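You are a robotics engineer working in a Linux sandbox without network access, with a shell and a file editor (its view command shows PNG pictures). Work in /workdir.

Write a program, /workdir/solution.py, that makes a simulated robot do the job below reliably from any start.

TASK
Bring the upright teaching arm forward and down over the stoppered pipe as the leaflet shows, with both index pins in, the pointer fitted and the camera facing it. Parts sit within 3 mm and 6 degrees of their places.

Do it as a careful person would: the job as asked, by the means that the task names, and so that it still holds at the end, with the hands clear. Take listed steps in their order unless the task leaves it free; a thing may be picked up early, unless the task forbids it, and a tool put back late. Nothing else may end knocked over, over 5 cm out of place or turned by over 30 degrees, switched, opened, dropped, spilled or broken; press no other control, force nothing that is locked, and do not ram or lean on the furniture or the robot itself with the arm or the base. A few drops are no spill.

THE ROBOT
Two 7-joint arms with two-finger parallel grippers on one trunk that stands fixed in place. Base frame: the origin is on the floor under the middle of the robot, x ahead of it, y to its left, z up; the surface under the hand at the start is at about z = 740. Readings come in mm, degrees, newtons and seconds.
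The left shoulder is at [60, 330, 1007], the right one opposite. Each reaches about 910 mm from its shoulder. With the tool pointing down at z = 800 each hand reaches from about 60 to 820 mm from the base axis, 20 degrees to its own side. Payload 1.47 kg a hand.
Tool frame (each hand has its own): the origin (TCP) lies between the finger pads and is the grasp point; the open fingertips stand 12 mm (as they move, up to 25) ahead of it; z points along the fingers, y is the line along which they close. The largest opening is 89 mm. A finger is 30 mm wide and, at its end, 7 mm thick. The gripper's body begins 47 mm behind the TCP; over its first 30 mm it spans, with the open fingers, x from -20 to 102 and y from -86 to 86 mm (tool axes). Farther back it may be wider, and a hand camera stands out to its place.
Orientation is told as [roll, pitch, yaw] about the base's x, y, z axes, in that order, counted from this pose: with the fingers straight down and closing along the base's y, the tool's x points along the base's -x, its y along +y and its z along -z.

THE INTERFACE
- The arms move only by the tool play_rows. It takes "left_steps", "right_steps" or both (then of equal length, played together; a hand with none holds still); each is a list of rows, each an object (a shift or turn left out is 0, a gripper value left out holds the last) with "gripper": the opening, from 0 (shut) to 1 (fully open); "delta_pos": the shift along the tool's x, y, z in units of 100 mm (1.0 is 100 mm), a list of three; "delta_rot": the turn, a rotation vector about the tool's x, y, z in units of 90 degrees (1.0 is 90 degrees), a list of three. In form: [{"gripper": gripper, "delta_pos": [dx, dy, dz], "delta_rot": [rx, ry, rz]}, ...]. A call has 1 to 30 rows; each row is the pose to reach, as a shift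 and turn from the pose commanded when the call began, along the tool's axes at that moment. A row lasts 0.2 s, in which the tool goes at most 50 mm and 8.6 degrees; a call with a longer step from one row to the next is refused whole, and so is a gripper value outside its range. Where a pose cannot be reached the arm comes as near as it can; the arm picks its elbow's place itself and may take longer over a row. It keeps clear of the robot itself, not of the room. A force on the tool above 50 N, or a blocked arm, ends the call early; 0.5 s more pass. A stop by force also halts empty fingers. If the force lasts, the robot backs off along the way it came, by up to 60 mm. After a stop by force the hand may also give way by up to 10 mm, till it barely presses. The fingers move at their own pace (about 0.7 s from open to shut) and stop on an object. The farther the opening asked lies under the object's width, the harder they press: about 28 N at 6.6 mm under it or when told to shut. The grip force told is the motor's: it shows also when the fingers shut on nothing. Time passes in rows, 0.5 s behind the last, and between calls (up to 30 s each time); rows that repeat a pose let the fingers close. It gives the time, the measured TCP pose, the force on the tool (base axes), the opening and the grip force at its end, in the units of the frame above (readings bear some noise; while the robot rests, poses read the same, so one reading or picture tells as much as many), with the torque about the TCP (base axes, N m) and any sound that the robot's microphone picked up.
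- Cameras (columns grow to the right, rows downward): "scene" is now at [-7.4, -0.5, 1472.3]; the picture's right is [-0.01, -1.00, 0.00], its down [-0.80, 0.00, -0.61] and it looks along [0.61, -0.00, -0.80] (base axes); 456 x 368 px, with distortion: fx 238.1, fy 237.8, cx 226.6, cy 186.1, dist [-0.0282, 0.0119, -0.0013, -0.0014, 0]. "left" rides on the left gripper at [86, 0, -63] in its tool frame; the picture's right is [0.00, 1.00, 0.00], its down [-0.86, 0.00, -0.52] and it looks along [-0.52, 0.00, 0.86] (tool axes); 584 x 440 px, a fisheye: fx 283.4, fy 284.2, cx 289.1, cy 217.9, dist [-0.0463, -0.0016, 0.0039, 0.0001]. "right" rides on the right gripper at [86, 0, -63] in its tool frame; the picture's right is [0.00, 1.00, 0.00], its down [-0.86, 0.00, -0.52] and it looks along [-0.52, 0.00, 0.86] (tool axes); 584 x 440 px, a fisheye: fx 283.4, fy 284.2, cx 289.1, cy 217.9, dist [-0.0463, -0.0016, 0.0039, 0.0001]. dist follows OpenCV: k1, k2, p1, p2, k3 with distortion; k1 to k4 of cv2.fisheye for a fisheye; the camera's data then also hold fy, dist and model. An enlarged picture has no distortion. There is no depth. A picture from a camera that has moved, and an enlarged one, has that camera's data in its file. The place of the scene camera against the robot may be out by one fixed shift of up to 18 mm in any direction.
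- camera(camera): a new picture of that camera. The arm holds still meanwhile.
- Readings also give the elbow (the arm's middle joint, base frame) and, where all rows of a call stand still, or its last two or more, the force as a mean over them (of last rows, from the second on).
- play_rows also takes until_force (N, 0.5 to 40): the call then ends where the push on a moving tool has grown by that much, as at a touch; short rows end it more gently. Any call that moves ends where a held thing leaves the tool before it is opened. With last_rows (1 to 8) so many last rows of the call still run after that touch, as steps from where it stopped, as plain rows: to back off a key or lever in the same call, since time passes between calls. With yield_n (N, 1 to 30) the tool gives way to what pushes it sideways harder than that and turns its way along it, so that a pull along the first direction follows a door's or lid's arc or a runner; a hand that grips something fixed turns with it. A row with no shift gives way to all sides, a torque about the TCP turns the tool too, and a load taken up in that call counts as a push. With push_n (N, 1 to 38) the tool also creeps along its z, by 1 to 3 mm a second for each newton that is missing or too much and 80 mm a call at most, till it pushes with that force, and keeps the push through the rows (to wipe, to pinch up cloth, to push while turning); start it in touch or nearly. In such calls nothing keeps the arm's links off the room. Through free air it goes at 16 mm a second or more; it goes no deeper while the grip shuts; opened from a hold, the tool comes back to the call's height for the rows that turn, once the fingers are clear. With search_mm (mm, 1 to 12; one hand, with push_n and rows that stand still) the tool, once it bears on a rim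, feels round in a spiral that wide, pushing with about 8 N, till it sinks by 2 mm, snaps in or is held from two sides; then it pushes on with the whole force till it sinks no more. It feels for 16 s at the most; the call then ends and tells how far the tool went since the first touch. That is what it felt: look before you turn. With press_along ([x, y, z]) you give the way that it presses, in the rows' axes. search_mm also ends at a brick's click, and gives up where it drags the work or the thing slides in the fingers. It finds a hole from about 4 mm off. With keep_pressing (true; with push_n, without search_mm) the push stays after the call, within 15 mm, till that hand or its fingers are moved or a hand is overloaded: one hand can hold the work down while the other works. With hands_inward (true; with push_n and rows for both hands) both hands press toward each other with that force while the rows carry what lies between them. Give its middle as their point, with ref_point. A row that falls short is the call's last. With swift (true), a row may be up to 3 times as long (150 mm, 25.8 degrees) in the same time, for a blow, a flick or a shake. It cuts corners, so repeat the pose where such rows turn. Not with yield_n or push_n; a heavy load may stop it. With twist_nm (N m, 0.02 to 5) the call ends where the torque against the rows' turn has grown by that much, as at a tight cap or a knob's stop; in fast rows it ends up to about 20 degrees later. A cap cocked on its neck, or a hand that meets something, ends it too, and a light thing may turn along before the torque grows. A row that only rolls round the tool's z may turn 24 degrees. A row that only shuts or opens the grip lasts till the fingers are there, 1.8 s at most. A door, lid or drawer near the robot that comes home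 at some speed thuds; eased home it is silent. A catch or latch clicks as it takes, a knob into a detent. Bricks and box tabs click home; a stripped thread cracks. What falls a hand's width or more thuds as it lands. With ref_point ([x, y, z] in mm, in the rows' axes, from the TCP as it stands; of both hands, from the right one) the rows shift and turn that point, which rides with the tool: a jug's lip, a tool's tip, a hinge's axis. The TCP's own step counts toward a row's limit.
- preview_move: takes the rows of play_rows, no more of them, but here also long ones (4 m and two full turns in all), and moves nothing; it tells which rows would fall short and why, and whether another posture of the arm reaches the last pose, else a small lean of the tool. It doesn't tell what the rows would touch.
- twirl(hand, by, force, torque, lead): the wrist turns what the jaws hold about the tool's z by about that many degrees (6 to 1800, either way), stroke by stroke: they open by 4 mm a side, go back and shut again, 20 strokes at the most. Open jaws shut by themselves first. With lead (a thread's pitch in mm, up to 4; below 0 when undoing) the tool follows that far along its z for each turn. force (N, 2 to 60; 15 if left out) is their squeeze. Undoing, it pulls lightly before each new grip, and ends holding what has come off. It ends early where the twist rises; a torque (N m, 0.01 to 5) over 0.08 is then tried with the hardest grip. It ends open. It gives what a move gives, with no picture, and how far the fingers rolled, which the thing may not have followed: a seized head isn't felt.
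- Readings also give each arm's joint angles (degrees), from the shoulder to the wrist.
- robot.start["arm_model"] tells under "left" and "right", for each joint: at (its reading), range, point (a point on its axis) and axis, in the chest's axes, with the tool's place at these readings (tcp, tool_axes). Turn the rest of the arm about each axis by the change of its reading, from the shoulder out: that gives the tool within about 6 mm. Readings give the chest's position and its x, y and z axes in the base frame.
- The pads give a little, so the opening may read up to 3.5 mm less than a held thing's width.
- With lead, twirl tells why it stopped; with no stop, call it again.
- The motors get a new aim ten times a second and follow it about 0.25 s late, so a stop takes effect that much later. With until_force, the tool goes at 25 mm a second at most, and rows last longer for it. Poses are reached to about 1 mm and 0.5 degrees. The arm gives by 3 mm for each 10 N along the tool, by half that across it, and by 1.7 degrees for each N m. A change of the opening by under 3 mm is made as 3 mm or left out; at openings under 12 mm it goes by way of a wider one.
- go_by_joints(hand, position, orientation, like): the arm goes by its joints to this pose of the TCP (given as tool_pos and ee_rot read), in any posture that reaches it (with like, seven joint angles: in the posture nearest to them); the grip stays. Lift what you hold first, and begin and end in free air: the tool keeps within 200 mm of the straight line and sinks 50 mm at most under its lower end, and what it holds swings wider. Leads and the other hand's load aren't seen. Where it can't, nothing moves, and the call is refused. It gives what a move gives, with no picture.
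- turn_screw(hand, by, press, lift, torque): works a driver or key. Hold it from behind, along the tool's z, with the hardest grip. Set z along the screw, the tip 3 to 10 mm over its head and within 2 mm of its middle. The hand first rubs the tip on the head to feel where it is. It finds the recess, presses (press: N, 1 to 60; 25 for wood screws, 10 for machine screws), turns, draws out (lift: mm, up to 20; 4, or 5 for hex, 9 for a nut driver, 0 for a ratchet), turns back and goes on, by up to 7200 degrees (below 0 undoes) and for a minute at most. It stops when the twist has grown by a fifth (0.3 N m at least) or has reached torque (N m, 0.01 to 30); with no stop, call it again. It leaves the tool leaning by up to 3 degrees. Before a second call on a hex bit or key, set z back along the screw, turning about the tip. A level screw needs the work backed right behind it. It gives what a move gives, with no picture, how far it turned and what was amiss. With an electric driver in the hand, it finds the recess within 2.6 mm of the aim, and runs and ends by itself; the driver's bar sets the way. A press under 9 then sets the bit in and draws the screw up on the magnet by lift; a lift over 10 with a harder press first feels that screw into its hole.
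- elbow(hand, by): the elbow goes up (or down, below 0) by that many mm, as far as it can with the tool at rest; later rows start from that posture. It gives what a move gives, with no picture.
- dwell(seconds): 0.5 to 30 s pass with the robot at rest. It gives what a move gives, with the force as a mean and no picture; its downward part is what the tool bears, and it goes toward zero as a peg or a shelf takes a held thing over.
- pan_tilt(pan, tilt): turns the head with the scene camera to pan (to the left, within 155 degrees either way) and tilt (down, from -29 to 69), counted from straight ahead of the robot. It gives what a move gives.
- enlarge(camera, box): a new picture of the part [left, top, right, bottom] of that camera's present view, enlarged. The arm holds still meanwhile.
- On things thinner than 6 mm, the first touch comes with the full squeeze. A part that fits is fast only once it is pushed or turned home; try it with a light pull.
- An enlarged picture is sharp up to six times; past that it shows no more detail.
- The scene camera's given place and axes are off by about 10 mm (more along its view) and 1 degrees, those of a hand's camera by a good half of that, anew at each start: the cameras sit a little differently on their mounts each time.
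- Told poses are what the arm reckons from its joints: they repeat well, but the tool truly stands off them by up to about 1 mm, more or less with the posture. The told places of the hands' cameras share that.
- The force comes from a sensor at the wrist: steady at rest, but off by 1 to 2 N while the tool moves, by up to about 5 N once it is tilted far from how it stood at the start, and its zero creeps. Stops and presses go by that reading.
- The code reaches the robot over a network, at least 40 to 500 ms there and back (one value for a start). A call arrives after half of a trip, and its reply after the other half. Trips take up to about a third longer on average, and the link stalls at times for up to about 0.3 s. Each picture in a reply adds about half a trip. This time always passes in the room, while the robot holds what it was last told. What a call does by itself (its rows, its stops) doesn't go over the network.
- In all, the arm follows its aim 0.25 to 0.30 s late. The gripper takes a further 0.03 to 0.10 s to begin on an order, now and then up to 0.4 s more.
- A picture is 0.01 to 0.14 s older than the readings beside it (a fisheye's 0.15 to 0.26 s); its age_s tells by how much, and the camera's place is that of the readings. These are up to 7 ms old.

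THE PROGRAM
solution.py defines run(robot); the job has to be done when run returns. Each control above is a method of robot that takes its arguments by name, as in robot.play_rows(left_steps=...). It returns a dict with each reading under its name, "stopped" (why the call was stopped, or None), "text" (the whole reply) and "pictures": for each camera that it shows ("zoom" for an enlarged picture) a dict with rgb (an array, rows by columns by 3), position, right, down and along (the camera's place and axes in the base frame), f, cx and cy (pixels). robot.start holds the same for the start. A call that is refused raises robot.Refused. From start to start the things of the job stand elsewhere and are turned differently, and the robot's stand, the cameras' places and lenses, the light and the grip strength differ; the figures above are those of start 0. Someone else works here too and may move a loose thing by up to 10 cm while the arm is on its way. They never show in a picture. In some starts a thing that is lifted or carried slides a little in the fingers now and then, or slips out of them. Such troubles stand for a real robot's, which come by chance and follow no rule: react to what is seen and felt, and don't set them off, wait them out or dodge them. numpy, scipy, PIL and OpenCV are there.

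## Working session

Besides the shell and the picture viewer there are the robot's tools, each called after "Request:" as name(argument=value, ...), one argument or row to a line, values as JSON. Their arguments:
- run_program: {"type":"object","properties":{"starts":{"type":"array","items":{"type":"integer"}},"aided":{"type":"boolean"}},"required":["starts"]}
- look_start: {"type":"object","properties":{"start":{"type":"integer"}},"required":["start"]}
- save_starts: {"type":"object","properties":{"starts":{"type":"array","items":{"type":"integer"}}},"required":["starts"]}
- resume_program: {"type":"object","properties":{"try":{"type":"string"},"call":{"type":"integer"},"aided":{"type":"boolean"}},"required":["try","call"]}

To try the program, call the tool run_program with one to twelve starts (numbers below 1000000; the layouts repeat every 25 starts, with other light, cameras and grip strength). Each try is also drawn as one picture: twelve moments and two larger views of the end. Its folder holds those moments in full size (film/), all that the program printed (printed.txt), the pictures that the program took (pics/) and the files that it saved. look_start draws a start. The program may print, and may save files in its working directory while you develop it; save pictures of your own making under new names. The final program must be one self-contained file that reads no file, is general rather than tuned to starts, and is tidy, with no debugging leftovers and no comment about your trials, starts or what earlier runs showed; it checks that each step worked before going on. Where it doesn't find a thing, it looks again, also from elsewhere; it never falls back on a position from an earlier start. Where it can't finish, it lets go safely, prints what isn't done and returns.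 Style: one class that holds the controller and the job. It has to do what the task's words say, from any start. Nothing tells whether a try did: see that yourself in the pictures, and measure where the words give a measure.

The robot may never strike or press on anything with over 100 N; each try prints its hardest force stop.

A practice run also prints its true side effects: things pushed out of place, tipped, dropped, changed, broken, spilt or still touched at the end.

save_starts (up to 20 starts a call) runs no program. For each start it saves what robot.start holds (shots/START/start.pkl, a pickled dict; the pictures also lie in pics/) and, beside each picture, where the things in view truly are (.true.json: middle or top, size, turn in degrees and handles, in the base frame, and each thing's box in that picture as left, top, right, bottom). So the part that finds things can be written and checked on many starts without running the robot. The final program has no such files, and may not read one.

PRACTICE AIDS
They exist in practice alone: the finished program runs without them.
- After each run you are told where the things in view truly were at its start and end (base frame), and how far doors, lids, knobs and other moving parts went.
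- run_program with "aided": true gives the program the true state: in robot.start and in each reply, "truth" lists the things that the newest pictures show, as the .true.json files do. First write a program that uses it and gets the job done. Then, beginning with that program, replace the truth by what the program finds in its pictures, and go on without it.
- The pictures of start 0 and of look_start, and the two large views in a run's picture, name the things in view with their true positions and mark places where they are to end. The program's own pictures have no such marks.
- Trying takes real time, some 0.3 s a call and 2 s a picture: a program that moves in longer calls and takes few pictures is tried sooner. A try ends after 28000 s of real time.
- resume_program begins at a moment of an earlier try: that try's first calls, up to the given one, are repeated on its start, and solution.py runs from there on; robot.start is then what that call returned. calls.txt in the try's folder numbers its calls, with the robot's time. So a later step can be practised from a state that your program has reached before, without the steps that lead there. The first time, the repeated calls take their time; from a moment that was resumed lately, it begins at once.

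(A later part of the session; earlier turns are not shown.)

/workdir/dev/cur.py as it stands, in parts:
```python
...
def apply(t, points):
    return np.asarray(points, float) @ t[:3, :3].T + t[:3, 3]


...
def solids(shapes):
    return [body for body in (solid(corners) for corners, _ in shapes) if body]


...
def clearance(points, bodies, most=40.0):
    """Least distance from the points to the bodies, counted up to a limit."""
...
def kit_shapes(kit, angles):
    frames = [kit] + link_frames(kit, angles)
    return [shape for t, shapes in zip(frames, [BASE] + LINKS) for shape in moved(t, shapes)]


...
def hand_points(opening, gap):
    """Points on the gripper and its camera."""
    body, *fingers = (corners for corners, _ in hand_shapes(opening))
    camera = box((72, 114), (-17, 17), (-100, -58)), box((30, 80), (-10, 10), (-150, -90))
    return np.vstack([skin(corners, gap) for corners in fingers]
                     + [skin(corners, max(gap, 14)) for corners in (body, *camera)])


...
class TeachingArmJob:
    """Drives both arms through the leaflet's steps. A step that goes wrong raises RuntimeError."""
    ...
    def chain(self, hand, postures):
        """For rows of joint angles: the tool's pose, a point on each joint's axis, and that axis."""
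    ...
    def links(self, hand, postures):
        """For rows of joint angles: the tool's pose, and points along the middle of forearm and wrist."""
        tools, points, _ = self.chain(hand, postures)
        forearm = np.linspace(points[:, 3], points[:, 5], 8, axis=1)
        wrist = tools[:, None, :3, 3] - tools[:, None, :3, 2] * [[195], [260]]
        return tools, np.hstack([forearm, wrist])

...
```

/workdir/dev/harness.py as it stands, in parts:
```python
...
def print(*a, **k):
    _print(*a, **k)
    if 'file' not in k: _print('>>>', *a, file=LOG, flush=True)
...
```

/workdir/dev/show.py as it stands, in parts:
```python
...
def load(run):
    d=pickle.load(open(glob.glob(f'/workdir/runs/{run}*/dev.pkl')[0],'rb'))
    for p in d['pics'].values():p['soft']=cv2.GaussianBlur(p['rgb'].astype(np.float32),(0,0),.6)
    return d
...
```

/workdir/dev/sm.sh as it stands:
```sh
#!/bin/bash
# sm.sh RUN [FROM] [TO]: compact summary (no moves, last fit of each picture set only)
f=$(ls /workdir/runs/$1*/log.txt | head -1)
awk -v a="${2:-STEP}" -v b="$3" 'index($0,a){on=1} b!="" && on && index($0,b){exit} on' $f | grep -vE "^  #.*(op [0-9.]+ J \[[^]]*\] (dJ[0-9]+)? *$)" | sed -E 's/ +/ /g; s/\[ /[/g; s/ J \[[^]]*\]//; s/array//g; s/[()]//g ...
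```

```bash
cd /workdir && dev/sm.sh 046_start234 "STEP install pipe" "STEP swing" 190 | head -90
```

```text
STEP install pipe call 52
 pick pipe 'left' [1 0 0] 0 0 0 0 0 np.float6454 5.1s
 fit0 examine [55] ['pipe' [-0.4 1.8 0  -0.3 -0.1 0 ]] share [86.8 0 0 0 0 ]
 examine pipe share 0.87 pics [55] [617.8 220.5 757.7] tilt 0 [0 0] TRUE [[617 221 758] -75 0]
 fit45 sight [67] ['pipe' [0.8 -2  -1  -0.2 -3  -0.1]] kit [0.3 -1.1 0.1] [0 0 0] share [14.1 94.9 0 0 0 ]
 #68 t114 go l 0 [588.7 -137.2 822.1] [-1 0 -30] F [-0.9 -0.4 -0.1] op 0 dJ5 stopped left hand: the held thing left the tool; the commanded pose is now the measured one 
>>> Trying again: the pipe slipped out of the fingers.
 fit47 inspect [69] ['pipe' [-0.1 -0.2 -0.6 0.4 -0.2 0 ]] kit [-0.4 -0.1 -0.3] [0 0 0] share [15.9 2 0 0 0 ]
 fit49 inspect [72] ['pipe' [-0.2 1  1.2 -1  -1.5 0 ]] kit [0.6 -0.7 0.5] [0 0 0] share [50.8 93.4 0 0 0 ]
 inspect pipe [-1.6 2  1.2] [-1.9 0.9] TRUE [[612 -103 778] -2 0] [0 0 0]
 fit51 inspect [73] ['pipe' [-0.1 0.7 -0.4 -1.9 0.5 0 ]] kit [0.5 -0.6 0.7] [0 0 0] share [48.3 91.8 0 0 0 ]
 inspect pipe [-2.3 2  1.8] [-2.3 0.4] TRUE [[612 -103 778] -2 0] [0 0 0]
 fit53 inspect [77] ['pipe' [-0.1 -0.5 -0.2 0.2 -0.1 0 ]] kit [0.1 -0.8 0.2] [0 0 0] share [36.9 93.6 0 0 0 ]
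 fit55 inspect [80] ['pipe' [-0.1 0.7 -0.5 -1.7 0.7 0 ]] kit [0.4 -0.6 0.4] [0 0 0] share [46.5 92.7 0 0 0 ]
 inspect pipe [-2.8 2  2.5] [-2.5 0.1] TRUE [[612 -103 778] -2 0] [0 0 0]
 fit57 sight [85] ['pipe' [0.9 0.1 -0.1 -0.3 0.5 0 ]] kit [0 -0.9 0.3] [0 0 0] share [56 96 0 0 0]
 fit59 sight [87] ['pipe' [-0.5 -0.1 -0.4 0.2 -1.6 0 ]] kit [0 -1.1 0.1] [0 0 0] share [78.9 95.1 0 0 0 ]
 fit61 inspect [94] ['pipe' [-0.3 -0.6 0.1 0.3 -1  0 ]] kit [0.1 -0.6 0 ] [0 0 0] share [94.7 97.2 0 0 0 ]
 inspect pipe [-0.6 -0.1 0.1] [-1  -0.3] TRUE [[623 -105 770] -2 0] [0 0 0]
STEP install stopper call 94
 pick stopper 'left' [-0.5 0.9 0 ] 0 4 0 0 0 np.float6437.824700651784745 36.1s
 fit62 examine [104] ['stopper' [0.5 0.3 0  0  0.1 0 ]] share [93.8 0 0 0 0 ]
 examine stopper share 0.94 pics [104] [674.8 173.5 748.2] tilt 0 [0 0] TRUE [[674 174 748] 9 0]
 fit64 sight [117] ['stopper' [-0.4 -0.3 0.3 -0.1 -0.9 0 ]] ['pipe' [-0.5 -0.9 0  0  0  0 ]] kit [0.1 -0.8 0.2] [0 0 0] share [80.7 89.6 96.1 0 0 0 ]
 fit66 sight [119] ['stopper' [-0.3 0  0.3 -0.1 -0.7 -0.1]] ['pipe' [-0.4 -0.8 0  0  0  0 ]] kit [0.2 -0.7 0.3] [0 0 0] share [78 91.8 94 0 0 0 ]
 fit67 inspect [126] ['stopper' [-0.6 -0.7 -0.7 0.4 -0.7 0 ]] kit [0 -0.8 0.2] [0 0 0] share [93.7 94.5 0 0 0 ]
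 inspect stopper [-0.7 0.1 -1.1] [-0.7 -0.4] TRUE [[622 -105 788] -6 0] [-2.1 -7.3 -0.3]
```

```bash
cd /workdir && dev/sm.sh 046_start236 "STEP install shoulder" "STEP install elbow" 190 | head -80
```

```text
STEP install shoulder pin call 183
 pick shoulder pin 'left' [-0.3 1  0 ] 0 0 0 0 0 np.float6425 3.5s
 fit29 examine [190] ['pin' [-1.2 0.1 0  0  0  -0.7]] share [52.3 0 0 0 0 ]
 examine pin share 0.78 pics [190] [565 244 748.1] tilt 90 [-1 -0.2] TRUE [[565 244 748] -76 90 [475 96 748] -97 90]
 fit31 sight [199] ['pin' [-0.3 -0.3 -0.2 0.5 0  -0.2]] kit [0 -0.1 0.1] [39.8 69.2 70.4] share [80.4 89.9 0 0 0 ]
 fit33 sight [201] ['pin' [-0.1 -0.1 0  0.2 -0.2 -0.3]] kit [0.1 0 0.4] [39.8 69.2 70.4] share [88.7 87.8 0 0 0 ]
 #204 t384 pl l 21 {uf6} [555.1 141.7 863.8] [-5 0 0] F [0.2 0.1 -0.1] op 18.8 TOUCH14
>>> Trying again: the shoulder pin did not go in.
 fit35 sight [208] ['pin' [-0.6 0  -0.2 -5.9 0.7 0.3]] kit [-0.1 -0.1 0.1] [39.8 69.2 70.4] share [79.6 91.6 0 0 0 ]
 fit37 sight [210] ['pin' [-0.1 0  0  -5.4 0  0.1]] kit [-0.2 0.1 0.2] [39.8 69.2 70.4] share [85.2 88.5 0 0 0 ]
 fit38 inspect [218] ['pin' [-0.1 -0.1 1.6 0.9 -1.2 -9.1]] kit [0.1 0 -0.1] [39.8 69.2 70.4] share [87.5 87.6 44.4 0 0 ]
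 inspect shoulder pin [-0.5 -0.3 1.8] [-1.3 -0.8] TRUE [[600 140 845] -90 92 [475 96 748] -97 90] [39.9 69.2 70.4]
 fit39 inspect [221] ['pin' [-0.1 0.2 -0.8 0  -0.4 0.3]] kit [0.1 0.2 0.3] [39.9 69.2 70.4] share [87.2 89.9 33.3 0 0 ]
 inspect shoulder pin [-0.8 -0.5 1.2] [-1.6 -0.8] TRUE [[600 140 845] -90 92 [475 96 748] -97 90] [39.9 69.2 70.4]
 fit40 inspect [227] ['pin' [0.2 -0.1 0.4 0.7 -1.5 -0.9]] kit [0.1 -0.2 0.5] [39.9 69.2 70.4] share [87.5 85.5 58.3 0 0 ]
 inspect shoulder pin [-0.8 -0.5 0.5] [-1.5 -0.7] TRUE [[601 141 845] -90 92 [475 96 748] -97 90] [39.9 69.3 70.4]
```

```bash
cd /workdir && awk '/STEP install stopper/{on=1} /STEP swing/{if(on)c++} c>=2{exit} on' runs/046_start234/log.txt | cut -c1-230 | head -80
```

```text
STEP install stopper call 94
  pick stopper ('left', (array([-0.5,  0.9,  0. ]), 0, 4, (0, 0, 0)), np.float64(37.824700651784745)) 36.1s
  #95 t176 go l 0  [ 613.6 -130.3  858.5] [  2. -11.  11.] F [0.4 0.2 0.3] op 40.8 J [45, 57, -4, 51, -7, 68, -124] dJ1  
  #96 t177 go l 0  [ 562.  -118.6  875.9] [  0. -19.  10.] F [0.2 0.2 0.3] op 40.8 J [54, 38, -11, 84, -12, 49, -117] dJ1  
  #97 t179 go l 0  [ 620.5 -103.4  836.7] [-0.  0. 10.] F [0.3 0.4 0.3] op 40.8 J [42, 62, -10, 45, 10, 74, -136] dJ1  
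  #98 t181 go l 0  [572.7  37.4 969.8] [ 0. -0. 22.] F [-0.8 -1.2 -0.4] op 40.8 J [36, 24, -7, 85, 2, 71, -130] dJ2  
  #99 t182 go l 0  [433.1 171.3 999.8] [-0. -0. 30.] F [0.  0.2 0.1] op 40.8 J [33, -14, -9, 126, -2, 68, -125] dJ0  
  #100 t184 go l 0  [ 564.   164.8 1023.2] [ 0.  0. 31.] F [0.  0.6 0.6] op 40.8 J [29, 11, -12, 95, 2, 75, -132] dJ2  
  #101 t185 go l 0  [672.7 171.8 999.3] [ 0. -0. 30.] F [0.3 0.4 0.1] op 40.8 J [20, 34, -8, 65, 4, 82, -138] dJ3  
  #102 t187 go l 0  [673.  171.2 839. ] [-0.  0. 30.] F [-0.1  0.1  0.3] op 40.8 J [19, 39, -6, 83, 5, 58, -138] dJ4  
  #103 t188 pl l 1  [672.6 171.5 838.3] [-0.  0. 30.] F [-0.2  0.4  0.5] op 37.7 J [19, 39, -6, 83, 5, 58, -138]   
  fit62 examine [104] ['stopper', array([ 0.5,  0.3, -0. , -0. ,  0.1,  0. ])] share [93.8  0.   0.   0.   0. ]
  examine stopper share 0.94 pics [104] [674.8 173.5 748.2] tilt 0 [0. 0.] TRUE [([674.0, 174.0, 748.0], 9.0, 0)]
  #105 t190 pl l 3  [671.  171.4 817.9] [-0.  0. 30.] F [0.1 0.4 0.1] op 37.7 J [20, 41, -8, 84, 6, 56, -139]   
  #106 t193 pl l 13 {'until_force': 6} [671.6 171.6 773.2] [-0.  0. 30.] F [-0.1  0.2  0.2] op 37.7 J [20, 45, -7, 85, 7, 50, -139]   
  #107 t194 pl l 1  [671.5 171.6 773. ] [-0.  0. 30.] F [0.1 0.3 0.3] op 37.7 J [20, 45, -7, 85, 7, 50, -139]   
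  #108 t195 pl l 1  [671.6 171.6 773.2] [-0.  0. 30.] F [0.1 0.2 0.4] op 32.0 J [20, 45, -7, 85, 7, 50, -139]   
  #109 t197 pl l 8  [671.1 172.  827.8] [-0.  0. 30.] F [0.1 0.3 0.1] op 32.0 J [20, 40, -7, 84, 6, 57, -139]   
  #110 t198 go l 0  [671.4 279.1 890.1] [-0.  0. 30.] F [0.  0.1 0.4] op 32.0 J [11, 32, -8, 86, 5, 62, -148] dJ1  
  #111 t200 go l 0  [562.2 281.9 909.7] [ 0.  0. 31.] F [0.2 0.4 0.5] op 32.0 J [13, 10, -8, 114, 1, 56, -145] dJ2  
  #112 t201 go l 0  [433.5 280.2 889.3] [-0.  0. 30.] F [-0.1  0.2  0.3] op 32.0 J [14, -12, -6, 143, -1, 49, -142] dJ4  
  #113 t204 go l 0  [526.1 -31.5 889.7] [-0.  0. 15.] F [0.  0.4 0.1] op 32.0 J [46, 27, -10, 94, 5, 59, -131] dJ3  
  #114 t206 go l 0  [585.1 -76.  874.8] [ 0. -0. 15.] F [0.4 0.4 0.2] op 32.0 J [43, 44, -8, 69, 6, 67, -130] dJ3  
  #115 t207 go l 0  [ 619.5 -104.9  842.9] [-0.  0. 15.] F [-0.2  0.3  0.1] op 32.0 J [40, 61, -7, 44, 6, 75, -130] dJ3  
  fit63 sight [117] ['stopper', array([-1.5, -0.3,  1.4, -0.1, -3.3, -0.1])] ['pipe', array([-0.5, -0.9,  0. ,  0. ,  0. , -0. ])] kit [ 0.1 -0.8  0.2] [0. 0. 0.] share [76.4 89.7 96.1  0.   0.   0. ]
  fit64 sight [117] ['stopper', array([-0.4, -0.3,  0.3, -0.1, -0.9, -0. ])] ['pipe', array([-0.5, -0.9,  0. ,  0. ,  0. , -0. ])] kit [ 0.1 -0.8  0.2] [0. 0. 0.] share [80.7 89.6 96.1  0.   0.   0. ]
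  #118 t210 pl l 3  [ 618.9 -105.7  834.2] [-1.  1. 15.] F [0.1 0.2 0.2] op 32.0 J [40, 62, -6, 44, 7, 75, -130]   
  fit65 sight [119] ['stopper', array([-1.1, -0. ,  1.3,  0. , -3.1,  0. ])] ['pipe', array([-0.4, -0.8, -0. ,  0. ,  0. , -0. ])] kit [ 0.2 -0.7  0.3] [0. 0. 0.] share [75.  91.8 94.   0.   0.   0. ]
  fit66 sight [119] ['stopper', array([-0.3, -0. ,  0.3, -0.1, -0.7, -0.1])] ['pipe', array([-0.4, -0.8, -0. ,  0. ,  0. , -0. ])] kit [ 0.2 -0.7  0.3] [0. 0. 0.] share [78.  91.8 94.   0.   0.   0. ]
  #120 t211 pl l 2  [ 619.  -106.1  831.2] [-0.  2. 15.] F [0.1 0.2 0.3] op 32.0 J [40, 63, -6, 42, 7, 76, -130]   
  #121 t213 pl l 6  [ 619.  -106.2  825.2] [-0.  2. 15.] F [0.  0.4 0.5] op 32.0 J [40, 64, -6, 42, 7, 75, -130]   
  #122 t216 pl l 9 {'until_force': 4} [ 619.  -106.6  813.7] [-0.  2. 15.] F [0.3 0.2 0.2] op 32.0 J [40, 64, -6, 43, 7, 74, -130]   
  #123 t217 pl l 1  [ 619.  -106.6  813.8] [-0.  2. 15.] F [0.2 0.3 0.4] op 40.8 J [40, 64, -6, 43, 7, 74, -130]   
  #124 t218 pl l 4  [ 618.7 -106.1  834.1] [-0.  2. 15.] F [0.2 0.3 0.6] op 40.8 J [40, 63, -6, 42, 7, 76, -130]   
  #125 t220 pl l 4  [ 618.5 -105.8  863.9] [-0.  2. 15.] F [0.  0.1 0. ] op 40.8 J [39, 63, -5, 37, 6, 81, -129]   
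  fit67 inspect [126] ['stopper', array([-0.6, -0.7, -0.7,  0.4, -0.7,  0. ])] kit [ 0.  -0.8  0.2] [0. 0. 0.] share [93.7 94.5  0.   0.   0. ]
  inspect stopper (array([-0.7,  0.1, -1.1]), array([-0.7, -0.4])) TRUE [([622.0, -105.0, 788.0], -6.0, 0)] [-2.1, -7.3, -0.3]
STEP swing 0 call 126
  #127 t223 go l 0  [584.7 -80.  884.5] [ 0.  2. 15.] F [0.1 0.1 0.2] op 40.8 J [41, 46, -6, 64, 6, 71, -130] dJ1  
  #128 t224 go l 0  [523.7 -32.5 889.9] [-1.  2. 15.] F [0.5 0.2 0.4] op 40.8 J [42, 27, -5, 93, 5, 60, -130] dJ2  
  #129 t226 go l 0  [ 477.3  232.5 1071.4] [-0.  0. 37.] F [0.2 0.2 0.1] op 40.8 J [21, -10, -8, 110, -1, 80, -129] dJ1  
  #130 t227 go l 0  [ 280.   400.6 1129.8] [-0. -0. 60.] F [0.  0.3 0.3] op 40.8 J [2, -47, -10, 127, -8, 99, -126] dJ1  
  #132 t230 go r 0  [ 501.7 -368.4 1117.4] [-13. -56. -52.] F [-0.7  0.5 -0.1] op 88.7 J [32, -16, -9, 124, -61, 82, -82] dJ2  
  #133 t232 go r 0  [ 543.    60.5 1026.9] [-66. -90.  66.] F [-1.1  2.   0.1] op 88.7 J [64, 14, -9, 122, -115, 65, -38] dJ2  
  #134 t234 go r 0  [543.6  60.3 896.5] [-161.  -90.  161.] F [-1.4  1.5 -0.1] op 88.7 J [64, 32, -8, 120, -118, 72, -23] dJ2  
  #135 t235 pl r 1  [543.8  59.8 896.8] [  0. -90.   0.] F [-1.   1.6  0.2] op 56.1 J [63, 32, -8, 120, -118, 72, -23]   
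  #136 t238 pl r 14 {'until_force': 6} [603.7  59.6 896.5] [  0. -90.   0.] F [-1.   1.7 -0.1] op 56.1 J [60, 37, -11, 111, -122, 65, -23]   
  #137 t239 pl r 1  [603.4  60.9 896.9] [-132.  -90.  132.] F [-1.5  4.3  0.1] op 45.2 J [60, 37, -11, 111, -122, 65, -23]   
  #138 t241 pl r 1  [602.7  62.9 896.9] [  0. -90.   0.] F [-0.3  5.1  0. ] op 40.8 J [60, 37, -11, 111, -122, 65, -24]   
  #139 t245 pl r 19 {'until_force': 15} [602.8  14.  881. ] [ 90. -50. -90.] F [-3.4  4.4  3.2] op 40.8 J [55, 34, -8, 118, -128, 69, 21]   
  #140 t247 pl r 1  [602.9  13.7 880.7] [ 90. -50. -90.] F [-1.1  2.   0.2] op 45.6 J [54, 34, -8, 118, -128, 69, 22]   
  #141 t248 pl r 1  [602.9  13.8 880.8] [ 90. -50. -90.] F [-1.  2.  0.] op 55.8 J [54, 34, -8, 118, -128, 69, 22]   
  #142 t250 pl r 8  [508.7  11.4 879.4] [ 90. -50. -90.] F [-1.   1.7 -0.1] op 55.8 J [61, 27, -4, 132, -120, 78, 23]   
  #143 t253 go r 0  [498.3 -26.5 938.3] [  0. -49.  -0.] F [-0.9  1.4  0.2] op 55.8 J [48, 0, -7, 134, -80, 30, -71] dJ3  
  #144 t254 pl r 1  [498.3 -26.2 937.9] [  0. -49.  -0.] F [-0.7  1.   0.3] op 88.4 J [48, 0, -7, 134, -80, 30, -71]   
  fit68 measure [145, 146, 147, 148] kit [-0.6  0.4  0.1] [38.3  4.5 -0. ] share [84.5 88.1 12.9  0. ] TRUE [38.3, -7.2, -0.3]
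  fit69 measure [145, 146, 147, 148] kit [-0.6  0.4  0.1] [38.3  9.1  0. ] share [84.4 88.1  7.3  0. ] TRUE [38.3, -7.2, -0.3]
  fit70 measure [145, 146, 147, 148] kit [-0.6  0.4  0.1] [38.3 -7.2 -0.3] share [84.9 88.9 94.2 79.3] TRUE [38.3, -7.2, -0.3]
```

```bash
cd /workdir && cat dev/harness.py | head -120; ls runs/046_start234 runs/046_start234/film
```

```text
# ======================= dev harness (not part of the final program) =======================
import pickle, time, traceback, sys
np.set_printoptions(precision=1, suppress=True, linewidth=200)
LOG = open('log.txt', 'w')
def log(*a): print(*a, file=LOG, flush=True)
_print = print
def print(*a, **k):
    _print(*a, **k)
    if 'file' not in k: _print('>>>', *a, file=LOG, flush=True)
def six(t): return np.r_[t[:3, 3], Rotation.from_matrix(t[:3, :3]).as_rotvec(degrees=True)]
def rpy(t): return Rotation.from_matrix(t[:3, :3] @ DOWN).as_euler('xyz', degrees=True)
def slim(p): return {k: v for k, v in p.items() if k not in ('soft', 'masks')}
import warnings; warnings.filterwarnings('ignore', message='Gimbal')
class Dev(TeachingArmJob):
    n = 0; pics = []; fits = []; truth = {}; states = {}
    def call(self, control, **a):
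        try: r = super().call(control, **a); self.n += 1
        except self.robot.Refused as e: log('  REFUSED', control, str(a)[:200], e); self.n += 1; raise
        if r.get('truth'): self.truth = r['truth']
        h = self.hand
        if control in ('play_rows', 'go_by_joints') and h:
            rows = a.get(h + '_steps', [])
            extra = [l for l in r['text'].split('\n') if l and not l.startswith(('t:', 'left_', 'right_', 'chest', 'head', 'stop', 'truth')) and 'joints allow' not in l]
            log('  #%d t%.0f' % (self.n, r['t']), control[:2], h[0], len(rows), {k: v for k, v in a.items() if k in ('until_force', 'push_n')} or '',
                self.tool(h)[:3, 3], rpy(self.tool(h)).round(), 'F', np.array(r[h + '_force']), 'op', r[h + '_opening'],
                'J', self.joints(h).round().astype(int).tolist(), ('dJ%.0f' % abs(self.joints(h) - a['like']).max() if 'like' in a else ''), (r['stopped'] or '')[:150], ' '.join(extra)[:200])
        return r
    def develop(self, camera, shot):
        p = super().develop(camera, shot); p['n'] = self.n; p['truth'] = self.truth
        if camera != 'scene': p['tool'] = self.tool(camera); p['opening'] = self.state[camera + '_opening']
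        self.pics.append(p); return p
    def tr(self, word):
        return [(t['centre'], t.get('yaw'), t.get('tilt')) for t in self.truth if word in t['name']]
    def tang(self): return [t['now'] for w in JOINTS for t in self.truth if t['name'].endswith(w) and 'now' in t]
    def refine(self, pictures, things=(), kit_spread=(0,) * 9, reaches=(5, 3, 1.5, 0.8), but=()):
        out = super().refine(pictures, things, kit_spread, reaches, but)
        who = next(f.name for f in traceback.extract_stack()[-2::-1] if f.name not in ('fit', '<genexpr>', 'best_fit'))
        self.fits.append(dict(who=who, pics=[p['n'] for p in pictures], things=things, kit_spread=kit_spread, reaches=reaches, but=but, out=tuple(out), kit=self.kit, angles=self.angles, fitted=dict(self.fitted)))
        log('  fit%d' % (len(self.fits) - 1), who, [p['n'] for p in pictures], *([t[0], six(inv(t[2]) @ p @ inv(t[1]) @ t[2])] for t, p in zip(things, out[2])),
            *(('kit', six(inv(self.kit) @ out[0])[:3], out[1]) if any(kit_spread) else ()), 'share', np.array(out[3]) * 100,
            *(('TRUE', self.tang()) if who == 'measure' else ()))
        return out
    def calibrate(self):
        log('rough kit', six(self.kit), 'leaflet', six(self.leaflet_place))
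        super().calibrate()
        with np.printoptions(precision=2): log('kit', six(self.kit), 'mounts', *(six(self.eye[h] @ inv(self.told_eye[h])) for h in HANDS))
        for s, k, p in self.loose: log('  loose %.2f' % s, k, middle_of(k, p), p[:3, 2])
    def examine(self, kind, place, pictures, lean=0.5):
        r, share = super().examine(kind, place, pictures, lean)
        log('  examine', kind, 'share %.2f' % share, 'pics', [p['n'] for p in pictures], apply(r, (0, 0, max(c[:, 2].max() for c, _ in PARTS[kind]['shapes']) / 2)), 'tilt %.0f' % angle_between(r[:3, 2], Z), r[:2, 2], 'TRUE', self.tr(kind if kind != 'pipe' else 'practice'))
        return r, share
    def study(self, kind, place):
        self.studies = getattr(self, 'studies', 0) + 1
        if self.studies > 5: raise SystemError('too many studies')
        log('  study', kind, middle_of(kind, place)); return super().study(kind, place)
    def survey(self, *pictures):
        super().survey(*pictures)
        if len(pictures) < 5: log('  survey', [p['n'] for p in pictures], *('%s%.2f%s/%.0f' % (k[:3], s, middle_of(k, p).round().astype(int).tolist(), angle_between(p[:3, 2], Z)) for s, k, p in self.loose), 'TRUE', self.kind and self.tr(self.kind if self.kind != 'pipe' else 'practice'))
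    def put_down(self):
        super().put_down(); log('  put down', self.kind, middle_of(*self.loose[-1][1:]), 'tilt %.0f' % angle_between(self.loose[-1][2][:3, 2], Z))
    def travel(self, route, opening=None):
        if self.held is None or DROPS.get(self.name, 0) <= 0 or (self.aim[self.hand] @ self.held)[2, 3] > 1100 or RNG.random() < 0.15: return super().travel(route, opening)
        DROPS[self.name] -= 1; hand, (goal, corners, _) = self.hand, route
        way = np.vstack([np.linspace(a, b, int(length([a, b]) / 10) + 2)[1:] for a, b in zip(corners, corners[1:])])
        tools = self.chain(hand, way)[0]; k = int(RNG.integers(0, len(way)))
        for c in corners[1:]:
            i = np.argmin(abs(way - c).sum(1))
            if i < k: self.go_by_joints(tools[i], way[i])
        self.go_by_joints(tools[k], way[k]); pace = RNG.uniform(15, 40); path = []
        for t in tools[k + 1:]:
            d, a = apart(t, path[-1] if path else tools[k])
            if d > pace or a > 5: path.append(t)
        path = (path + [path[-1] if path else tools[k]] * 4)[:4]; rows = []; log('  DROP', self.name, 'from', (tools[k] @ self.held)[:3, 3], 'pace %.0f' % pace)
        for i, t in enumerate(path):
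            c = six(inv(self.aim[hand]) @ t); rows.append(dict(delta_pos=(c[:3] / 100).tolist(), delta_rot=(c[3:] / 90).tolist()))
            if i >= 1: rows[-1]['gripper'] = (self.opening() + 10) / WIDEST
        try: self.call('play_rows', **{hand + '_steps': rows})
        except self.robot.Refused: self.set_fingers(self.opening() + 10)
        self.aim[hand] = self.tool(hand); self.set_fingers(0); self.check_grip(); self.held = None
        raise RuntimeError('forced drop left the part in the fingers')
    def line_up(self, name):
        r = super().line_up(name)
        if NUDGE.get(name): self.shift(X * NUDGE[name].pop(0), 2)
        return r
    def threaded(self):
        r = super().threaded(); log('  threaded', r, 'gap %.1f' % self.in_hand(seat_of('pointer', self.kit, self.angles))[2, 3], 'TRUE', self.tr('pointer'), self.tang()); return r
    def inspect(self, name):
        r = super().inspect(name); log('  inspect', name, None if r is None else (misfit(SEATS[name][0], self.fitted[name]), self.fitted[name][:2, 2] * 57.3), 'TRUE', self.tr(SEATS[name][0] if name != 'pipe' else 'practice'), self.tang()); return r
    def plan_pick(self, name, place):
        t0 = time.time(); r = super().plan_pick(name, place); log('  pick', name, r and r[:3], '%.1fs' % (time.time() - t0)); return r
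    def persist(self, step, *a):
        log('STEP', step.__name__, *a, 'call', self.n)
        self.states[self.n] = pickle.loads(pickle.dumps({k: v for k, v in self.__dict__.items() if k not in ('robot', 'troubles', 'state', 'lens', 'steps')}))
        self.states[self.n]['state'] = {k: v for k, v in self.state.items() if k not in ('pictures', 'text')}
        if not DROPS: return super().persist(step, *a)
        try: return super().persist(step, *a)
        except self.troubles as e:
            print('STEP FAILED', a, e)
            if self.held is not None or a in (('pipe',), ()): raise
NUDGE = {}; RESUME = None; LOST = None; COUNT = 99; DROPS = {}; RNG = np.random.default_rng()
def make(robot):
    if not RESUME: return Dev(robot)
    import glob
    d = pickle.load(open(glob.glob('/workdir/runs/%s*/dev.pkl' % RESUME[0])[0], 'rb')); st = d['states'][RESUME[1]]
    job = Dev.__new__(Dev); job.__dict__.update(st); job.robot = robot; job.troubles = (RuntimeError, robot.Refused)
    job.__dict__.setdefault('trail', {h: [] for h in HANDS}); job.__dict__.setdefault('phantoms', []); job.__dict__.setdefault('lost', None); job.__dict__.setdefault('misses', Counter()); job.fitted = job.fitted if isinstance(job.fitted, dict) else {n: pose() for n in job.fitted}
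    job.state.update(robot.start); job.lens = d.get('lens') or {h: next(p for n, p in d['pics'].items() if p['camera'] == h and p.get('model') == 'fisheye') for h in HANDS}
    job.n = RESUME[1]; k = sorted(d['states']).index(RESUME[1]) + d.get('first', 0) if len(RESUME) < 3 else RESUME[2]
    if LOST:
        job.aim = {h: job.tool(h) for h in HANDS}; job.loose = [o for o in job.loose if o[1] != LOST]; job.trail = {h: [] for h in HANDS}; job.kind = LOST; job.lost = job.tool(job.hand)
    job.first = k; steps = job.steps()[k:k + COUNT]; job.steps = lambda: steps
    return job
def auto(robot, word):
    import glob, os
    global RESUME
    for f in sorted(glob.glob('/workdir/runs/*/log.txt')):
        run = f.split('/')[-2]; text = open(f).read()
        if run[:3] in AUTO and 'STEP install %s call' % word in text:
runs/046_start234:
calls.txt
dev.pkl
film
film.png
log.txt
pics
printed.txt
solution.py

runs/046_start234/film:
00_0s.png
01_26s.png
02_50s.png
03_73s.png
04_105s.png
05_136s.png
06_208s.png
07_258s.png
08_323s.png
09_406s.png
10_506s.png
11_596s.png
```

```bash
cd /workdir && cat src/b_models.py
```

```text
# ------------------------------------------------------------------------------------ models

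HANDS = ('left', 'right')
DOWN = np.diag([-1.0, 1.0, -1.0])  # tool axes with the fingers straight down
WIDEST = 88.9
PARKED = {hand: pose((280, 400 * side, 1130), turn(Z, 60 * side) @ DOWN)
          for hand, side in zip(HANDS, (1, -1))}
EASY_JOINTS = np.array([-18, -46, 0, 127, 0, 98, -138.0])  # either arm as it is parked
JOINT_LIMITS = np.array([(-90, -75, -75, 40, -165, 15, -169), (125, 95, 75, 152, 165, 150, 169)])
LEVERS = np.array([12, 12, 10, 10, 6, 6, 3])  # about how far a degree of each joint moves the hand
ARM_LENGTH, LINK_RADIUS = 642, 55  # from shoulder to wrist with the elbow at its limit
WRIST_ASIDE, WRIST_BEHIND = 76, 247  # where the wrist is against the TCP
TABLE = 740.0

# The kit's frame has its origin on the table under the shoulder, and x along the joints' axes.
ANGLES = np.array([40.0, 70.0, 70.0])
SETTLING = np.array([0.35, 0.3, 0])
KIT_PLAY = (1.2, 1.2, 1.2, 0, 0, 0, 0.6, 0.8, 1.5)  # how far a close look may move the kit and its joints
KIT_PUSHED = (2, 2, 2, 0.3, 0.3, 0.3, 2, 2, 2)  # the same, where a part that caught may have moved them
KIT_FIXED = (0,) * 9
JOINTS = ('upper arm', 'forearm', 'wrist')
PLATE, RING, SOCKET = 12.0, (0.0, -164.7), (45.0, -215.0)
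ON_PLATE = ((-70, -240), (70, 60))
BENCH = ((-420, -560), (290, 470))
SHOULDER_HOLE = pose((-22, 0, 82), turn(X, 40)) @ pose((0, 0, 30))
ELBOW_HOLE = pose((11, 0, 110), turn(X, 70)) @ pose((0, 0, 30))
BUSHING = [(drum(7.5, (-0.6,), 0), 'yellow'), (drum(3.7, (-0.7,), 0), 'dark')]
BASE = [
    (box((-70, 70), (-240, 60), (0, PLATE)), None),
    (box((-69.8, 69.8), (-239, 60), (PLATE,)), 'warm'),
    *((box((x - 1.5, x + 1.5), (-240, 60), (12.1,)), 'dark') for x in (-50, -25, 0, 25, 50)),
    *((drum(5, (PLATE, 15.5), at=at, sides=12), 'dark')
      for at in ((-60, 50), (-60, -230), (60, 50), (60, -150))),
    (drum(22, (PLATE, 19.8), at=RING), 'dark'),
    (box((-11.9, 11.9), (-11.9, 11.9), (PLATE, 29.7)) + (*SOCKET, 0), 'blue'),
    (box((-5.5, 5.5), (-5.5, 5.5), (29.9,)) + (*SOCKET, 0), 'dark'),
    (drum(42, (PLATE, 17)), None), (drum(36, (17, 36)), None), (drum(36.2, (36, 41)), 'red'),
    (drum(41.2, (-22, -12), 0, (0, 82), 24), 'plain'), (drum(11.9, (-25.4, -22), 0, (0, 82)), 'dark'),
    (drum(26, (12, 22), 0, (0, 82)), None), (drum(19, (22, 56), 0, (0, 82)), None),
    *moved(SHOULDER_HOLE, BUSHING)]
LINKS = [
    [(np.vstack([drum(17.9, (-11.4, 11), 0), drum(21, (-11.4, 11), 0, (0, 110))]), 'plain'),
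     (drum(12.9, (-14.2, -11.5), 0, (0, 110)), 'red'), (drum(41, (11.1, 21), 0, (0, 110), 24), 'plain'),
     *moved(ELBOW_HOLE, BUSHING)],
    [(np.vstack([drum(18, (22, 42), 0), drum(14, (22, 42), 0, (0, 100))]), 'plain'),
     (drum(15, (42, 56), 0), None), (drum(11, (10, 22), 0, (0, 100)), None)],
    [(drum(11.9, (-11.8, 29.7)), 'dark'), (drum(12.2, (24, 29)), 'red'), (drum(4.5, (-12,)), 'dark')]]
LEAFLET = [(np.vstack([box((-7, 170), (-217, 217), (0,)), box((140, 170), (-217, 217), (270,))]), None)]
HOLDER = [(box((-22, 22), (-21, 89), (0, 28)), 'plain')]
FURNITURE = [(box(*sides), None) for sides in (
    ((-460, 400), (-1200, 500), (-100, -6)),  # bench top
    ((330, 500), (-1200, 900), (0, 900)),  # wall
    ((-350, 400), (490, 900), (-100, 350)),  # tool chest
    ((-200, 400), (-1200, -580), (0, 70)), ((100, 400), (-1200, -570), (0, 330)))]  # air trainer
HEAD_MAST = [(box((-150, 40), (-70, 70), (600, 1550)), None)]
HAND_BOX = [(box((-60, 150), (-90, 90), (-320, 20)), None)]
JOINT_BALL = drum((45, 105, 105, 45), (-100, -40, 40, 100), sides=8)

CAMERA_HEAD = np.vstack([box(*np.outer((24, 11, 10) - 1.8 * (1 - axis), (-1, 1))) for axis in EYE])

# A part's frame has its origin at the end that goes in first, and z from there to where it is
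# gripped. body: its coloured shape; grip: how far along z, and how far the fingertips reach past
# that; rests: (pitch, roll, odds) as it may stand or lie, the handiest first.
PARTS = {
    'pipe': dict(
        shapes=[(chamfered(16, 0, 36, 0.4), 'grey'),
                (drum(12.5, (36.1,)), 'dark'), (drum(12.5, (-0.1,)), 'dark')],
        body=0, colour='dark', grip=(23, 9), rests=[(0, 0, 1), (90, 0, 0.9)]),
    'stopper': dict(
        shapes=[(drum((11.1, 12.1), (0, 8)), 'shade'), (chamfered(16, 8, 17, 0.5), 'lime'),
                (drum(11.1, (-0.1,)), 'shade'), (drum(15.8, (7.9,)), 'shade')],
        body=1, colour='lime', grip=(12.5, 4), rests=[(0, 0, 1), (60, 0, 0.9), (90, 0, 0.9), (180, 0, 0.9)]),
    'pin': dict(
        shapes=[(drum((1.2, 2.9, 2.9), (0, 3, 28)), 'plain'), (chamfered(9.5, 28, 56, 1, 6), 'yellow')],
        body=1, colour='yellow', grip=(59, 7), rests=[(90, 0, 1), (180, 0, 0.8)]),
    'pointer': dict(
        shapes=[(drum((0.5, 3.9, 3.9), (0, 6, 83)), 'plain'), (chamfered(9, 83, 105, 1), 'red')],
        body=1, colour='red', grip=(94, 8.5), rests=[(0, 0, 1), (86, 0, 0.9)]),
    'camera': dict(
        shapes=[(box((-4.9, 4.9), (-4.9, 4.9), (0, 50)), 'plain'), (CAMERA_HEAD + 60 * Z, 'dark'),
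                *((drum(5.5, (11, 12.8), 1, (x, 60), 12), 'cyan') for x in (-13, 13))],
        body=1, colour='dark', grip=(60, 9),
        rests=[(0, 0, 1), (90, 0, 1), (90, 180, 0.9), (69, 90, 0.85), (69, 270, 0.85), (180, 0, 0.8)])}
# How a part may have slid and swivelled between the fingers, in the tool's axes, the least first.
SLIPS = sorted(((x, 0, z, 0, swivel, 0)
                for x, z, swivel in product((0, -7, 7), (0, 6, -6), (0, -14, 14, -28, 28))),
               key=lambda slip: norm(np.divide(slip, (1, 1, 1, 2, 2, 2))))
# How the fingers may be fitted round a part, the best way first: their play, how far aside they
# stand, and how far from its usual grip they hold it (a camera by a wing, a pointer by its shaft).
SNUG = [(play, aside, (0, 0, 0)) for play, aside
        in ((22, 0), (11, 0), (6, 0), (6, 4), (6, -4), (6, 8), (6, -8), (10, 12), (10, -12))]
FITTINGS = {'camera': SNUG + [(14, 0, (x, 0, 0)) for x in (9, -9, 17, -17)],
            'pointer': SNUG + [(play, 0, (0, 0, z)) for z in (-45, -62, -78) for play in (16, 8)]}
# How far short of home the fingers may let go: a pin is pushed on, and the pointer drops by itself.
SHORTS = {'pin': (0, 11, 12.5, 14.5, 17), 'pointer': (0, 8, 16)}
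# What is fitted: its kind, how deep it goes into its seat, and the hand that does it best.
SEATS = {'pipe': ('pipe', 8, 'left'), 'stopper': ('stopper', 8, 'left'),
         'shoulder pin': ('pin', 28, 'left'), 'elbow pin': ('pin', 28, 'left'),
         'pointer': ('pointer', 83, 'right'), 'camera': ('camera', 18, 'right')}


def length(postures):
    """A measure of the way through some postures, with a little added for each stop."""
    return (norm(np.diff(postures, axis=0) * LEVERS, axis=1) + 30).sum()


def levelled(kit):
    """A pose set down flat on the table."""
    return pose((*kit[:2, 3], TABLE), spin_of(kit))


def link_frames(kit, angles):
    frames = [kit]
    for length, angle in zip((82, 110, 100), angles):
        frames.append(frames[-1] @ pose((0, 0, length), turn(X, angle)))
    return frames[1:]


def kit_shapes(kit, angles):
    frames = [kit] + link_frames(kit, angles)
    return [shape for t, shapes in zip(frames, [BASE] + LINKS) for shape in moved(t, shapes)]


def propped(kit, angles):
    """How far the stopper keeps the pointer from going home under an arm that is too low."""
    return max(0, kit[2, 3] + PLATE + 45 - apply(link_frames(kit, angles)[2], 71 * Z)[2])


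def seat_of(name, kit, angles):
    """Where a part belongs."""
    upper, _, wrist = link_frames(kit, angles)
    inward = pose((28, 0, 0), turn(Y, -90))
    return {'pipe': kit @ pose((*RING, PLATE)), 'stopper': kit @ pose((*RING, PLATE + 28)),
            'shoulder pin': kit @ SHOULDER_HOLE @ inward, 'elbow pin': upper @ ELBOW_HOLE @ inward,
            'pointer': wrist @ pose((0, 0, 71 - propped(kit, angles)), turn(X, 180)),
            'camera': kit @ pose((*SOCKET, PLATE))}[name]


def fingertip(opening):
    """How far the fingertips stand ahead of the TCP."""
    return np.interp(opening, [0, 13, 27, 45, 67, 89], [25, 25.5, 25.4, 23.8, 19.8, 12.5])


def hand_shapes(opening):
    """Gripper body and fingers in the tool's frame."""
    tip, half = fingertip(opening), opening / 2
    bodies = [box((-22, 33), (-54, 54), (-150, -44))]
    link = box((-15, 15), (half / 2, half * 0.8 + 54), (tip - 62, tip - 40))
    link[1::2, 1] = np.tile([half, half + 16], 2)
    finger = (box((-15, 15), (half, half + 7.5), (tip - 48, tip)),
              box((-10, 10), (half, half + 14), (tip - 50, tip - 10)),
              link, box((-15, 15), (half / 2, half * 0.8 + 54), (-85, tip - 62)))
    bodies += [corners * (1, side, 1) for side in (1, -1) for corners in finger]
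    return [(corners, None) for corners in bodies]


@lru_cache(maxsize=None)
def hand_points(opening, gap):
    """Points on the gripper and its camera."""
    body, *fingers = (corners for corners, _ in hand_shapes(opening))
    camera = box((72, 114), (-17, 17), (-100, -58)), box((30, 80), (-10, 10), (-150, -90))
    return np.vstack([skin(corners, gap) for corners in fingers]
                     + [skin(corners, max(gap, 14)) for corners in (body, *camera)])


def resting(kind, pitch, roll):
    """A part's pose as it lies on a level top, with its body over the origin."""
    t = pose(axes=turn(X, pitch) @ turn(Z, roll))
    floor = corners_of(kind, t)[:, 2].min() - (4 if (kind, pitch) == ('pointer', 0) else 0)
    return pose((*-middle_of(kind, t)[:2], -floor)) @ t


def rests_of(kind):
    """The poses in which a part can be put down; the pointer stands only in its holder."""
    return [resting(kind, pitch, roll) for pitch, roll, _ in PARTS[kind]['rests'][kind == 'pointer':]]


def middle_of(kind, place):
    return apply(place, PARTS[kind]['shapes'][PARTS[kind]['body']][0].mean(0))


def misfit(kind, off):
    """How far a part's body is from its place, given its pose against its seat."""
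    return middle_of(kind, off) - middle_of(kind, pose())


def spin_of(t):
    """The part of a turn that is about z."""
    return turn(Z, np.degrees(np.arctan2(t[1, 0] - t[0, 1], t[0, 0] + t[1, 1])))


def corners_of(kind, place):
    return np.vstack([corners for corners, _ in moved(place, PARTS[kind]['shapes'])])


def by_shaft(kind, held):
    """Whether a part is held far from its body, given its pose in the tool's frame."""
    return kind == 'pointer' and norm(middle_of(kind, held) - 20 * Z) > 30


def askew(held):
    """Whether a part is pinched by its corners."""
    return 0.35 < abs(held[1, 2]) < 0.9


def makeshift(kind, held):
    """Whether a grip will only do to take a part to a better spot."""
    return askew(held) or by_shaft(kind, held)


def girth(kind, held):
    """How wide a part is between the fingers."""
    if by_shaft(kind, held):
        return 7.8
    shapes = [shape for shape in PARTS[kind]['shapes'] if shape[1] != 'plain' or abs(held[1, 2]) > 0.9]
    return np.ptp(np.vstack([corners for corners, _ in moved(held, shapes)])[:, 1])


def sound(kind, held):
    """Whether the pads would get a proper hold of a part."""
    body = PARTS[kind]['shapes'][PARTS[kind]['body']][0]
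    if by_shaft(kind, held):  # they have to shut clear of the knob
        return not askew(held) and clearance(hand_points(8, 6), [solid(apply(held, body))]) > 4
    x, y, _ = middle_of(kind, held)
    if kind not in ('pin', 'pointer') or abs(held[1, 2]) > 0.9:
        return abs(x) < 22 and (abs(y) < 4 or abs(held[1, 2]) > 0.9)
    x, _, z = apply(held, np.outer(np.arange(body[:, 2].min() + 0.5, body[:, 2].max()), Z)).T
    return np.count_nonzero((abs(x) < 15) & (z < 24.5)) >= 8  # so many mm of the knob's length


def grasp_of(kind, place, across, tilt, aside, offset):
    """Tool pose that closes along a level line on a resting part, leaning about that line."""
    (along, inset), corners = PARTS[kind]['grip'], corners_of(kind, place)
    slant = abs(across @ place[:3, 2])
    point = apply(place, along * Z + offset)
    if slant > 0.9:  # by its ends
        point = (corners.min(0) + corners.max(0)) / 2
    elif kind == 'pin' and (tilt or slant > 0.35):
        point = middle_of(kind, place)
    axes = turn(across, tilt) @ np.c_[np.cross(Z, across), across, -Z]
    # A leaning pad reaches the part with its lower corner, which has to stay off the bench.
    slope, height = axes[2, 0], point[2] - corners[:, 2].min() - 1.5
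    if kind == 'pointer' and place[2, 2] < 0.9:  # it may lie across a step
        height = min(height, 4 if any(offset) else 7.5)
    shift = aside + np.sign(slope) * max(9 * abs(slope), 15 - height / (2 * abs(slope) + 1e-9))
    inset = min(inset, (height + shift * slope - 15 * abs(slope)) / -axes[2, 2])
    tool = pose(point, axes) @ pose((shift, 0, inset - 25))
    return tool @ pose((0, 0, 25 - fingertip(girth(kind, inv(tool) @ place))))


def within(points, bounds):
    flat = np.asarray(points)[..., :2]
    return ((flat > bounds[0]) & (flat < bounds[1])).all(-1)
```

```bash
cd /workdir && export OMP_NUM_THREADS=1 && cat dev/sim.py | head -60; cat > /tmp/chk.py <<'X'
import sys,pickle,numpy as np
sys.path.insert(0,'dev')
from cur import *
np.set_printoptions(precision=1,suppress=True,linewidth=200)
d=pickle.load(open('runs/046_start234/dev.pkl','rb'))
st=d['states'][94]
job=TeachingArmJob.__new__(TeachingArmJob); job.__dict__.update(st)
print(job.kit[:3,3], job.angles)
J=[[42, 62, -10, 45, 10, 74, -136],[36, 24, -7, 85, 2, 71, -130],[33, -14, -9, 126, -2, 68, -125],[29, 11, -12, 95, 2, 75, -132],[20, 34, -8, 65, 4, 82, -138]]
J=np.array(J,float)
shapes=kit_shapes(job.kit,job.angles)
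pts=hand_points(40,6)
for a,b in zip(J,J[1:]):
    for q in np.linspace(a,b,9):
        t=job.chain('left',q[None])[0][0]
        c=[(clearance(apply(t,pts),solids([s]),60),i) for i,s in enumerate(shapes)]
        print(t[:3,3],min(c), clearance(job.links('left',q[None])[1],solids(shapes),120))
    print()
X
python3 /tmp/chk.py
```

```text
# kinematic dry run of the whole job with perception stubbed
import sys,pickle,glob,json,time,traceback
exec(open('/workdir/dev/cur.py').read())
np.set_printoptions(precision=0,suppress=True,linewidth=200)
import warnings; warnings.filterwarnings('ignore', message='Gimbal')
def truth(n):
    T={}
    for f in glob.glob(f'/workdir/shots/{n}/**/*.true.json',recursive=True):
        j=json.load(open(f));j=j if isinstance(j,list) else j.get('things',j)
        for t in j:T[(t['name'],tuple(t['centre']))]=t
    L=[];holder=[]
    for t in T.values():
        k=t['name'].split()[-1];c=np.array(t['centre'],float)
        if k=='arm':Y=c[1]
        if k not in PARTS:continue
        pitch=90 if t['tilt']>45 else 0
        yaw={'pin':t['yaw'],'camera':t['yaw']+90*(pitch>0)}.get(k,0)
        r=pose(axes=turn(Z,yaw))@resting(k,pitch,0)
        mid=apply(r,(0,0,max(c[:,2].max() for c,_ in PARTS[k]['shapes'])/2))
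        place=pose((c[0]-mid[0],c[1]-mid[1],740))@r;L.append((.8,k,place))
        if k=='pointer':holder=moved(pose((c[0],c[1],740),turn(Z,t['yaw'])),HOLDER)
    return Y,L,holder
class R:
    class Refused(Exception):pass
class Sim(TeachingArmJob):
    verbose=False
    def setup(s,Y,L,holder,leaf):s.T=(Y,L,holder,leaf);s.notes=[];s.n=0;s.cpu=0;s.t0=time.process_time();s.bad=[];s.cmd=dict(s.aim)
    def step(s,h,goal):
        (q,),(ok,)=s.solve(h,s.joints(h)[None],goal,4)
        if not ok:s.bad.append(('ik',h,goal[:3,3]))
        lo,hi=np.transpose(s.state['arm_model'][h]['range'])
        if ((q<lo)|(q>hi)).any() or q[3]<28:s.bad.append(('limit',h,q.round()))
        s.state[h+'_joint angles']=q;s.state[h+'_tool_pos']=goal[:3,3];s.state[h+'_ee_rot']=Rotation.from_matrix(goal[:3,:3]@DOWN).as_euler('xyz',degrees=True);s.cmd[h]=goal
    def call(s,control,**a):
        s.n+=1;h=s.hand;s.cpu=max(s.cpu,time.process_time()-s.t0)
        if control=='play_rows':
            c=s.cmd[h]
            for r in a[h+'_steps']:
                if 'delta_pos' in r:
                    g=c@nudge(np.r_[np.array(r['delta_pos'])*100,np.array(r['delta_rot'])*90]);d=apart(s.cmd[h],g)
                    if d[0]>50 or d[1]>8.6:s.bad.append(('long row',d))
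                    s.step(h,g)
                if 'gripper' in r:s.state[h+'_opening']=r['gripper']*WIDEST
        if control=='go_by_joints':
            if s.held is not None:s.top=max(getattr(s,'top',0),corners_of(s.kind,pose(a['position'],Rotation.from_euler('xyz',a['orientation'],degrees=True).as_matrix()@DOWN)@s.held)[:,2].min()-740)
            g=pose(a['position'],Rotation.from_euler('xyz',a['orientation'],degrees=True).as_matrix()@DOWN);like=np.array(a['like'])
            s.state[h+'_joint angles']=like.astype(float);s.step(h,g)
        if s.verbose and control not in ('pan_tilt','dwell'):print('  ',control[:2],h[0],len(a.get(h+'_steps',[])),s.state[h+'_tool_pos'],s.state[h+'_ee_rot'],s.joints(h))
        s.t0=time.process_time();return dict(stopped=None)
    def find_kit(s):
        s.kit=pose((623,s.T[0],740));s.leaflet_place=s.T[3];s.leaflet=moved(s.kit@s.leaflet_place,LEAFLET)
    def look_from(s,*v):
        r=super().look_from(*v)
        if not r:s.notes.append('nolook %s %d'%(s.hand[0],v[1]))
        return r
    def snap(s):return dict(camera=s.hand,tool=s.tool(s.hand))
    def zoom(s,*a):return []
    def spot_kit(s,p):return s.kit
    def find_leaflet(s,*a):pass
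    def reconcile(s,*a):return 1
[623.5  60.  739.6] [0. 0. 0.]
[ 616.8 -106.6  828. ] (np.float64(34.29920245853498), 12) 114.62499439661667
[618.6 -90.5 849.7] (np.float64(37.540269280905235), 25) 111.53661348690173
[618.2 -73.8 870.5] (np.float64(20.89674306502782), 25) 101.14076881721138
[615.5 -56.7 890.3] (np.float64(18.02506667121166), 25) 92.87927643560874
[610.7 -39.2 908.9] (np.float64(10.898410399358397), 23) 88.18138752395214
[603.9 -21.4 926.3] (np.float64(11.97755314780727), 23) 72.24042842875424
[595.1  -3.5 942.3] (np.float64(11.601886900592717), 23) 75.90156568749399
[584.7  14.5 956.8] (np.float64(17.101442805652937), 24) 90.41518151349123
[572.5  32.5 969.7] (np.float64(21.60043877680522), 23) 103.352627099644

[572.5  32.5 969.7] (np.float64(21.60043877680522), 23) 103.352627099644
[558.7  51.2 980.3] (np.float64(26.007907360638455), 24) 113.90435816929175
[543.4  69.7 989. ] (np.float64(35.986670375497624), 32) 120
[526.9  88.  995.8] (np.float64(43.545908676678096), 32) 120
[ 509.2  105.8 1000.6] (np.float64(59.1555059119936), 32) 120
[ 490.6  123.2 1003.4] (60, 0) 120
[ 471.1  139.8 1004.1] (60, 0) 120
[ 450.9  155.6 1002.8] (60, 0) 120
[430.1 170.6 999.5] (60, 0) 120

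[430.1 170.6 999.5] (60, 0) 120
[ 447.2  169.  1004.7] (60, 0) 120
[ 464.4  167.8 1009. ] (60, 0) 120
[ 481.4  166.8 1012.6] (60, 0) 120
[ 498.4  166.1 1015.4] (60, 0) 120
[ 515.1  165.6 1017.4] (60, 0) 120
[ 531.7  165.4 1018.6] (np.float64(52.22134070580739), 30) 120
[ 547.9  165.3 1019. ] (np.float64(44.52363429783429), 30) 120
[ 563.8  165.4 1018.6] (np.float64(37.693624528560235), 32) 120

[ 563.8  165.4 1018.6] (np.float64(37.693624528560235), 32) 120
[ 578.4  164.8 1018.5] (np.float64(29.815219247497765), 32) 120
[ 592.6  164.4 1017.6] (np.float64(24.23432634719066), 32) 120
[ 606.5  164.3 1016. ] (np.float64(23.789146586008513), 32) 120
[ 619.9  164.5 1013.7] (np.float64(26.510098750594807), 28) 120
[ 633.   165.1 1010.6] (np.float64(25.556903400353576), 28) 120
[ 645.5  166.  1006.9] (np.float64(24.802432882927747), 28) 120
[ 657.6  167.4 1002.5] (np.float64(25.469904457831944), 28) 120
[669.2 169.2 997.6] (np.float64(26.52754476248731), 28) 120
```

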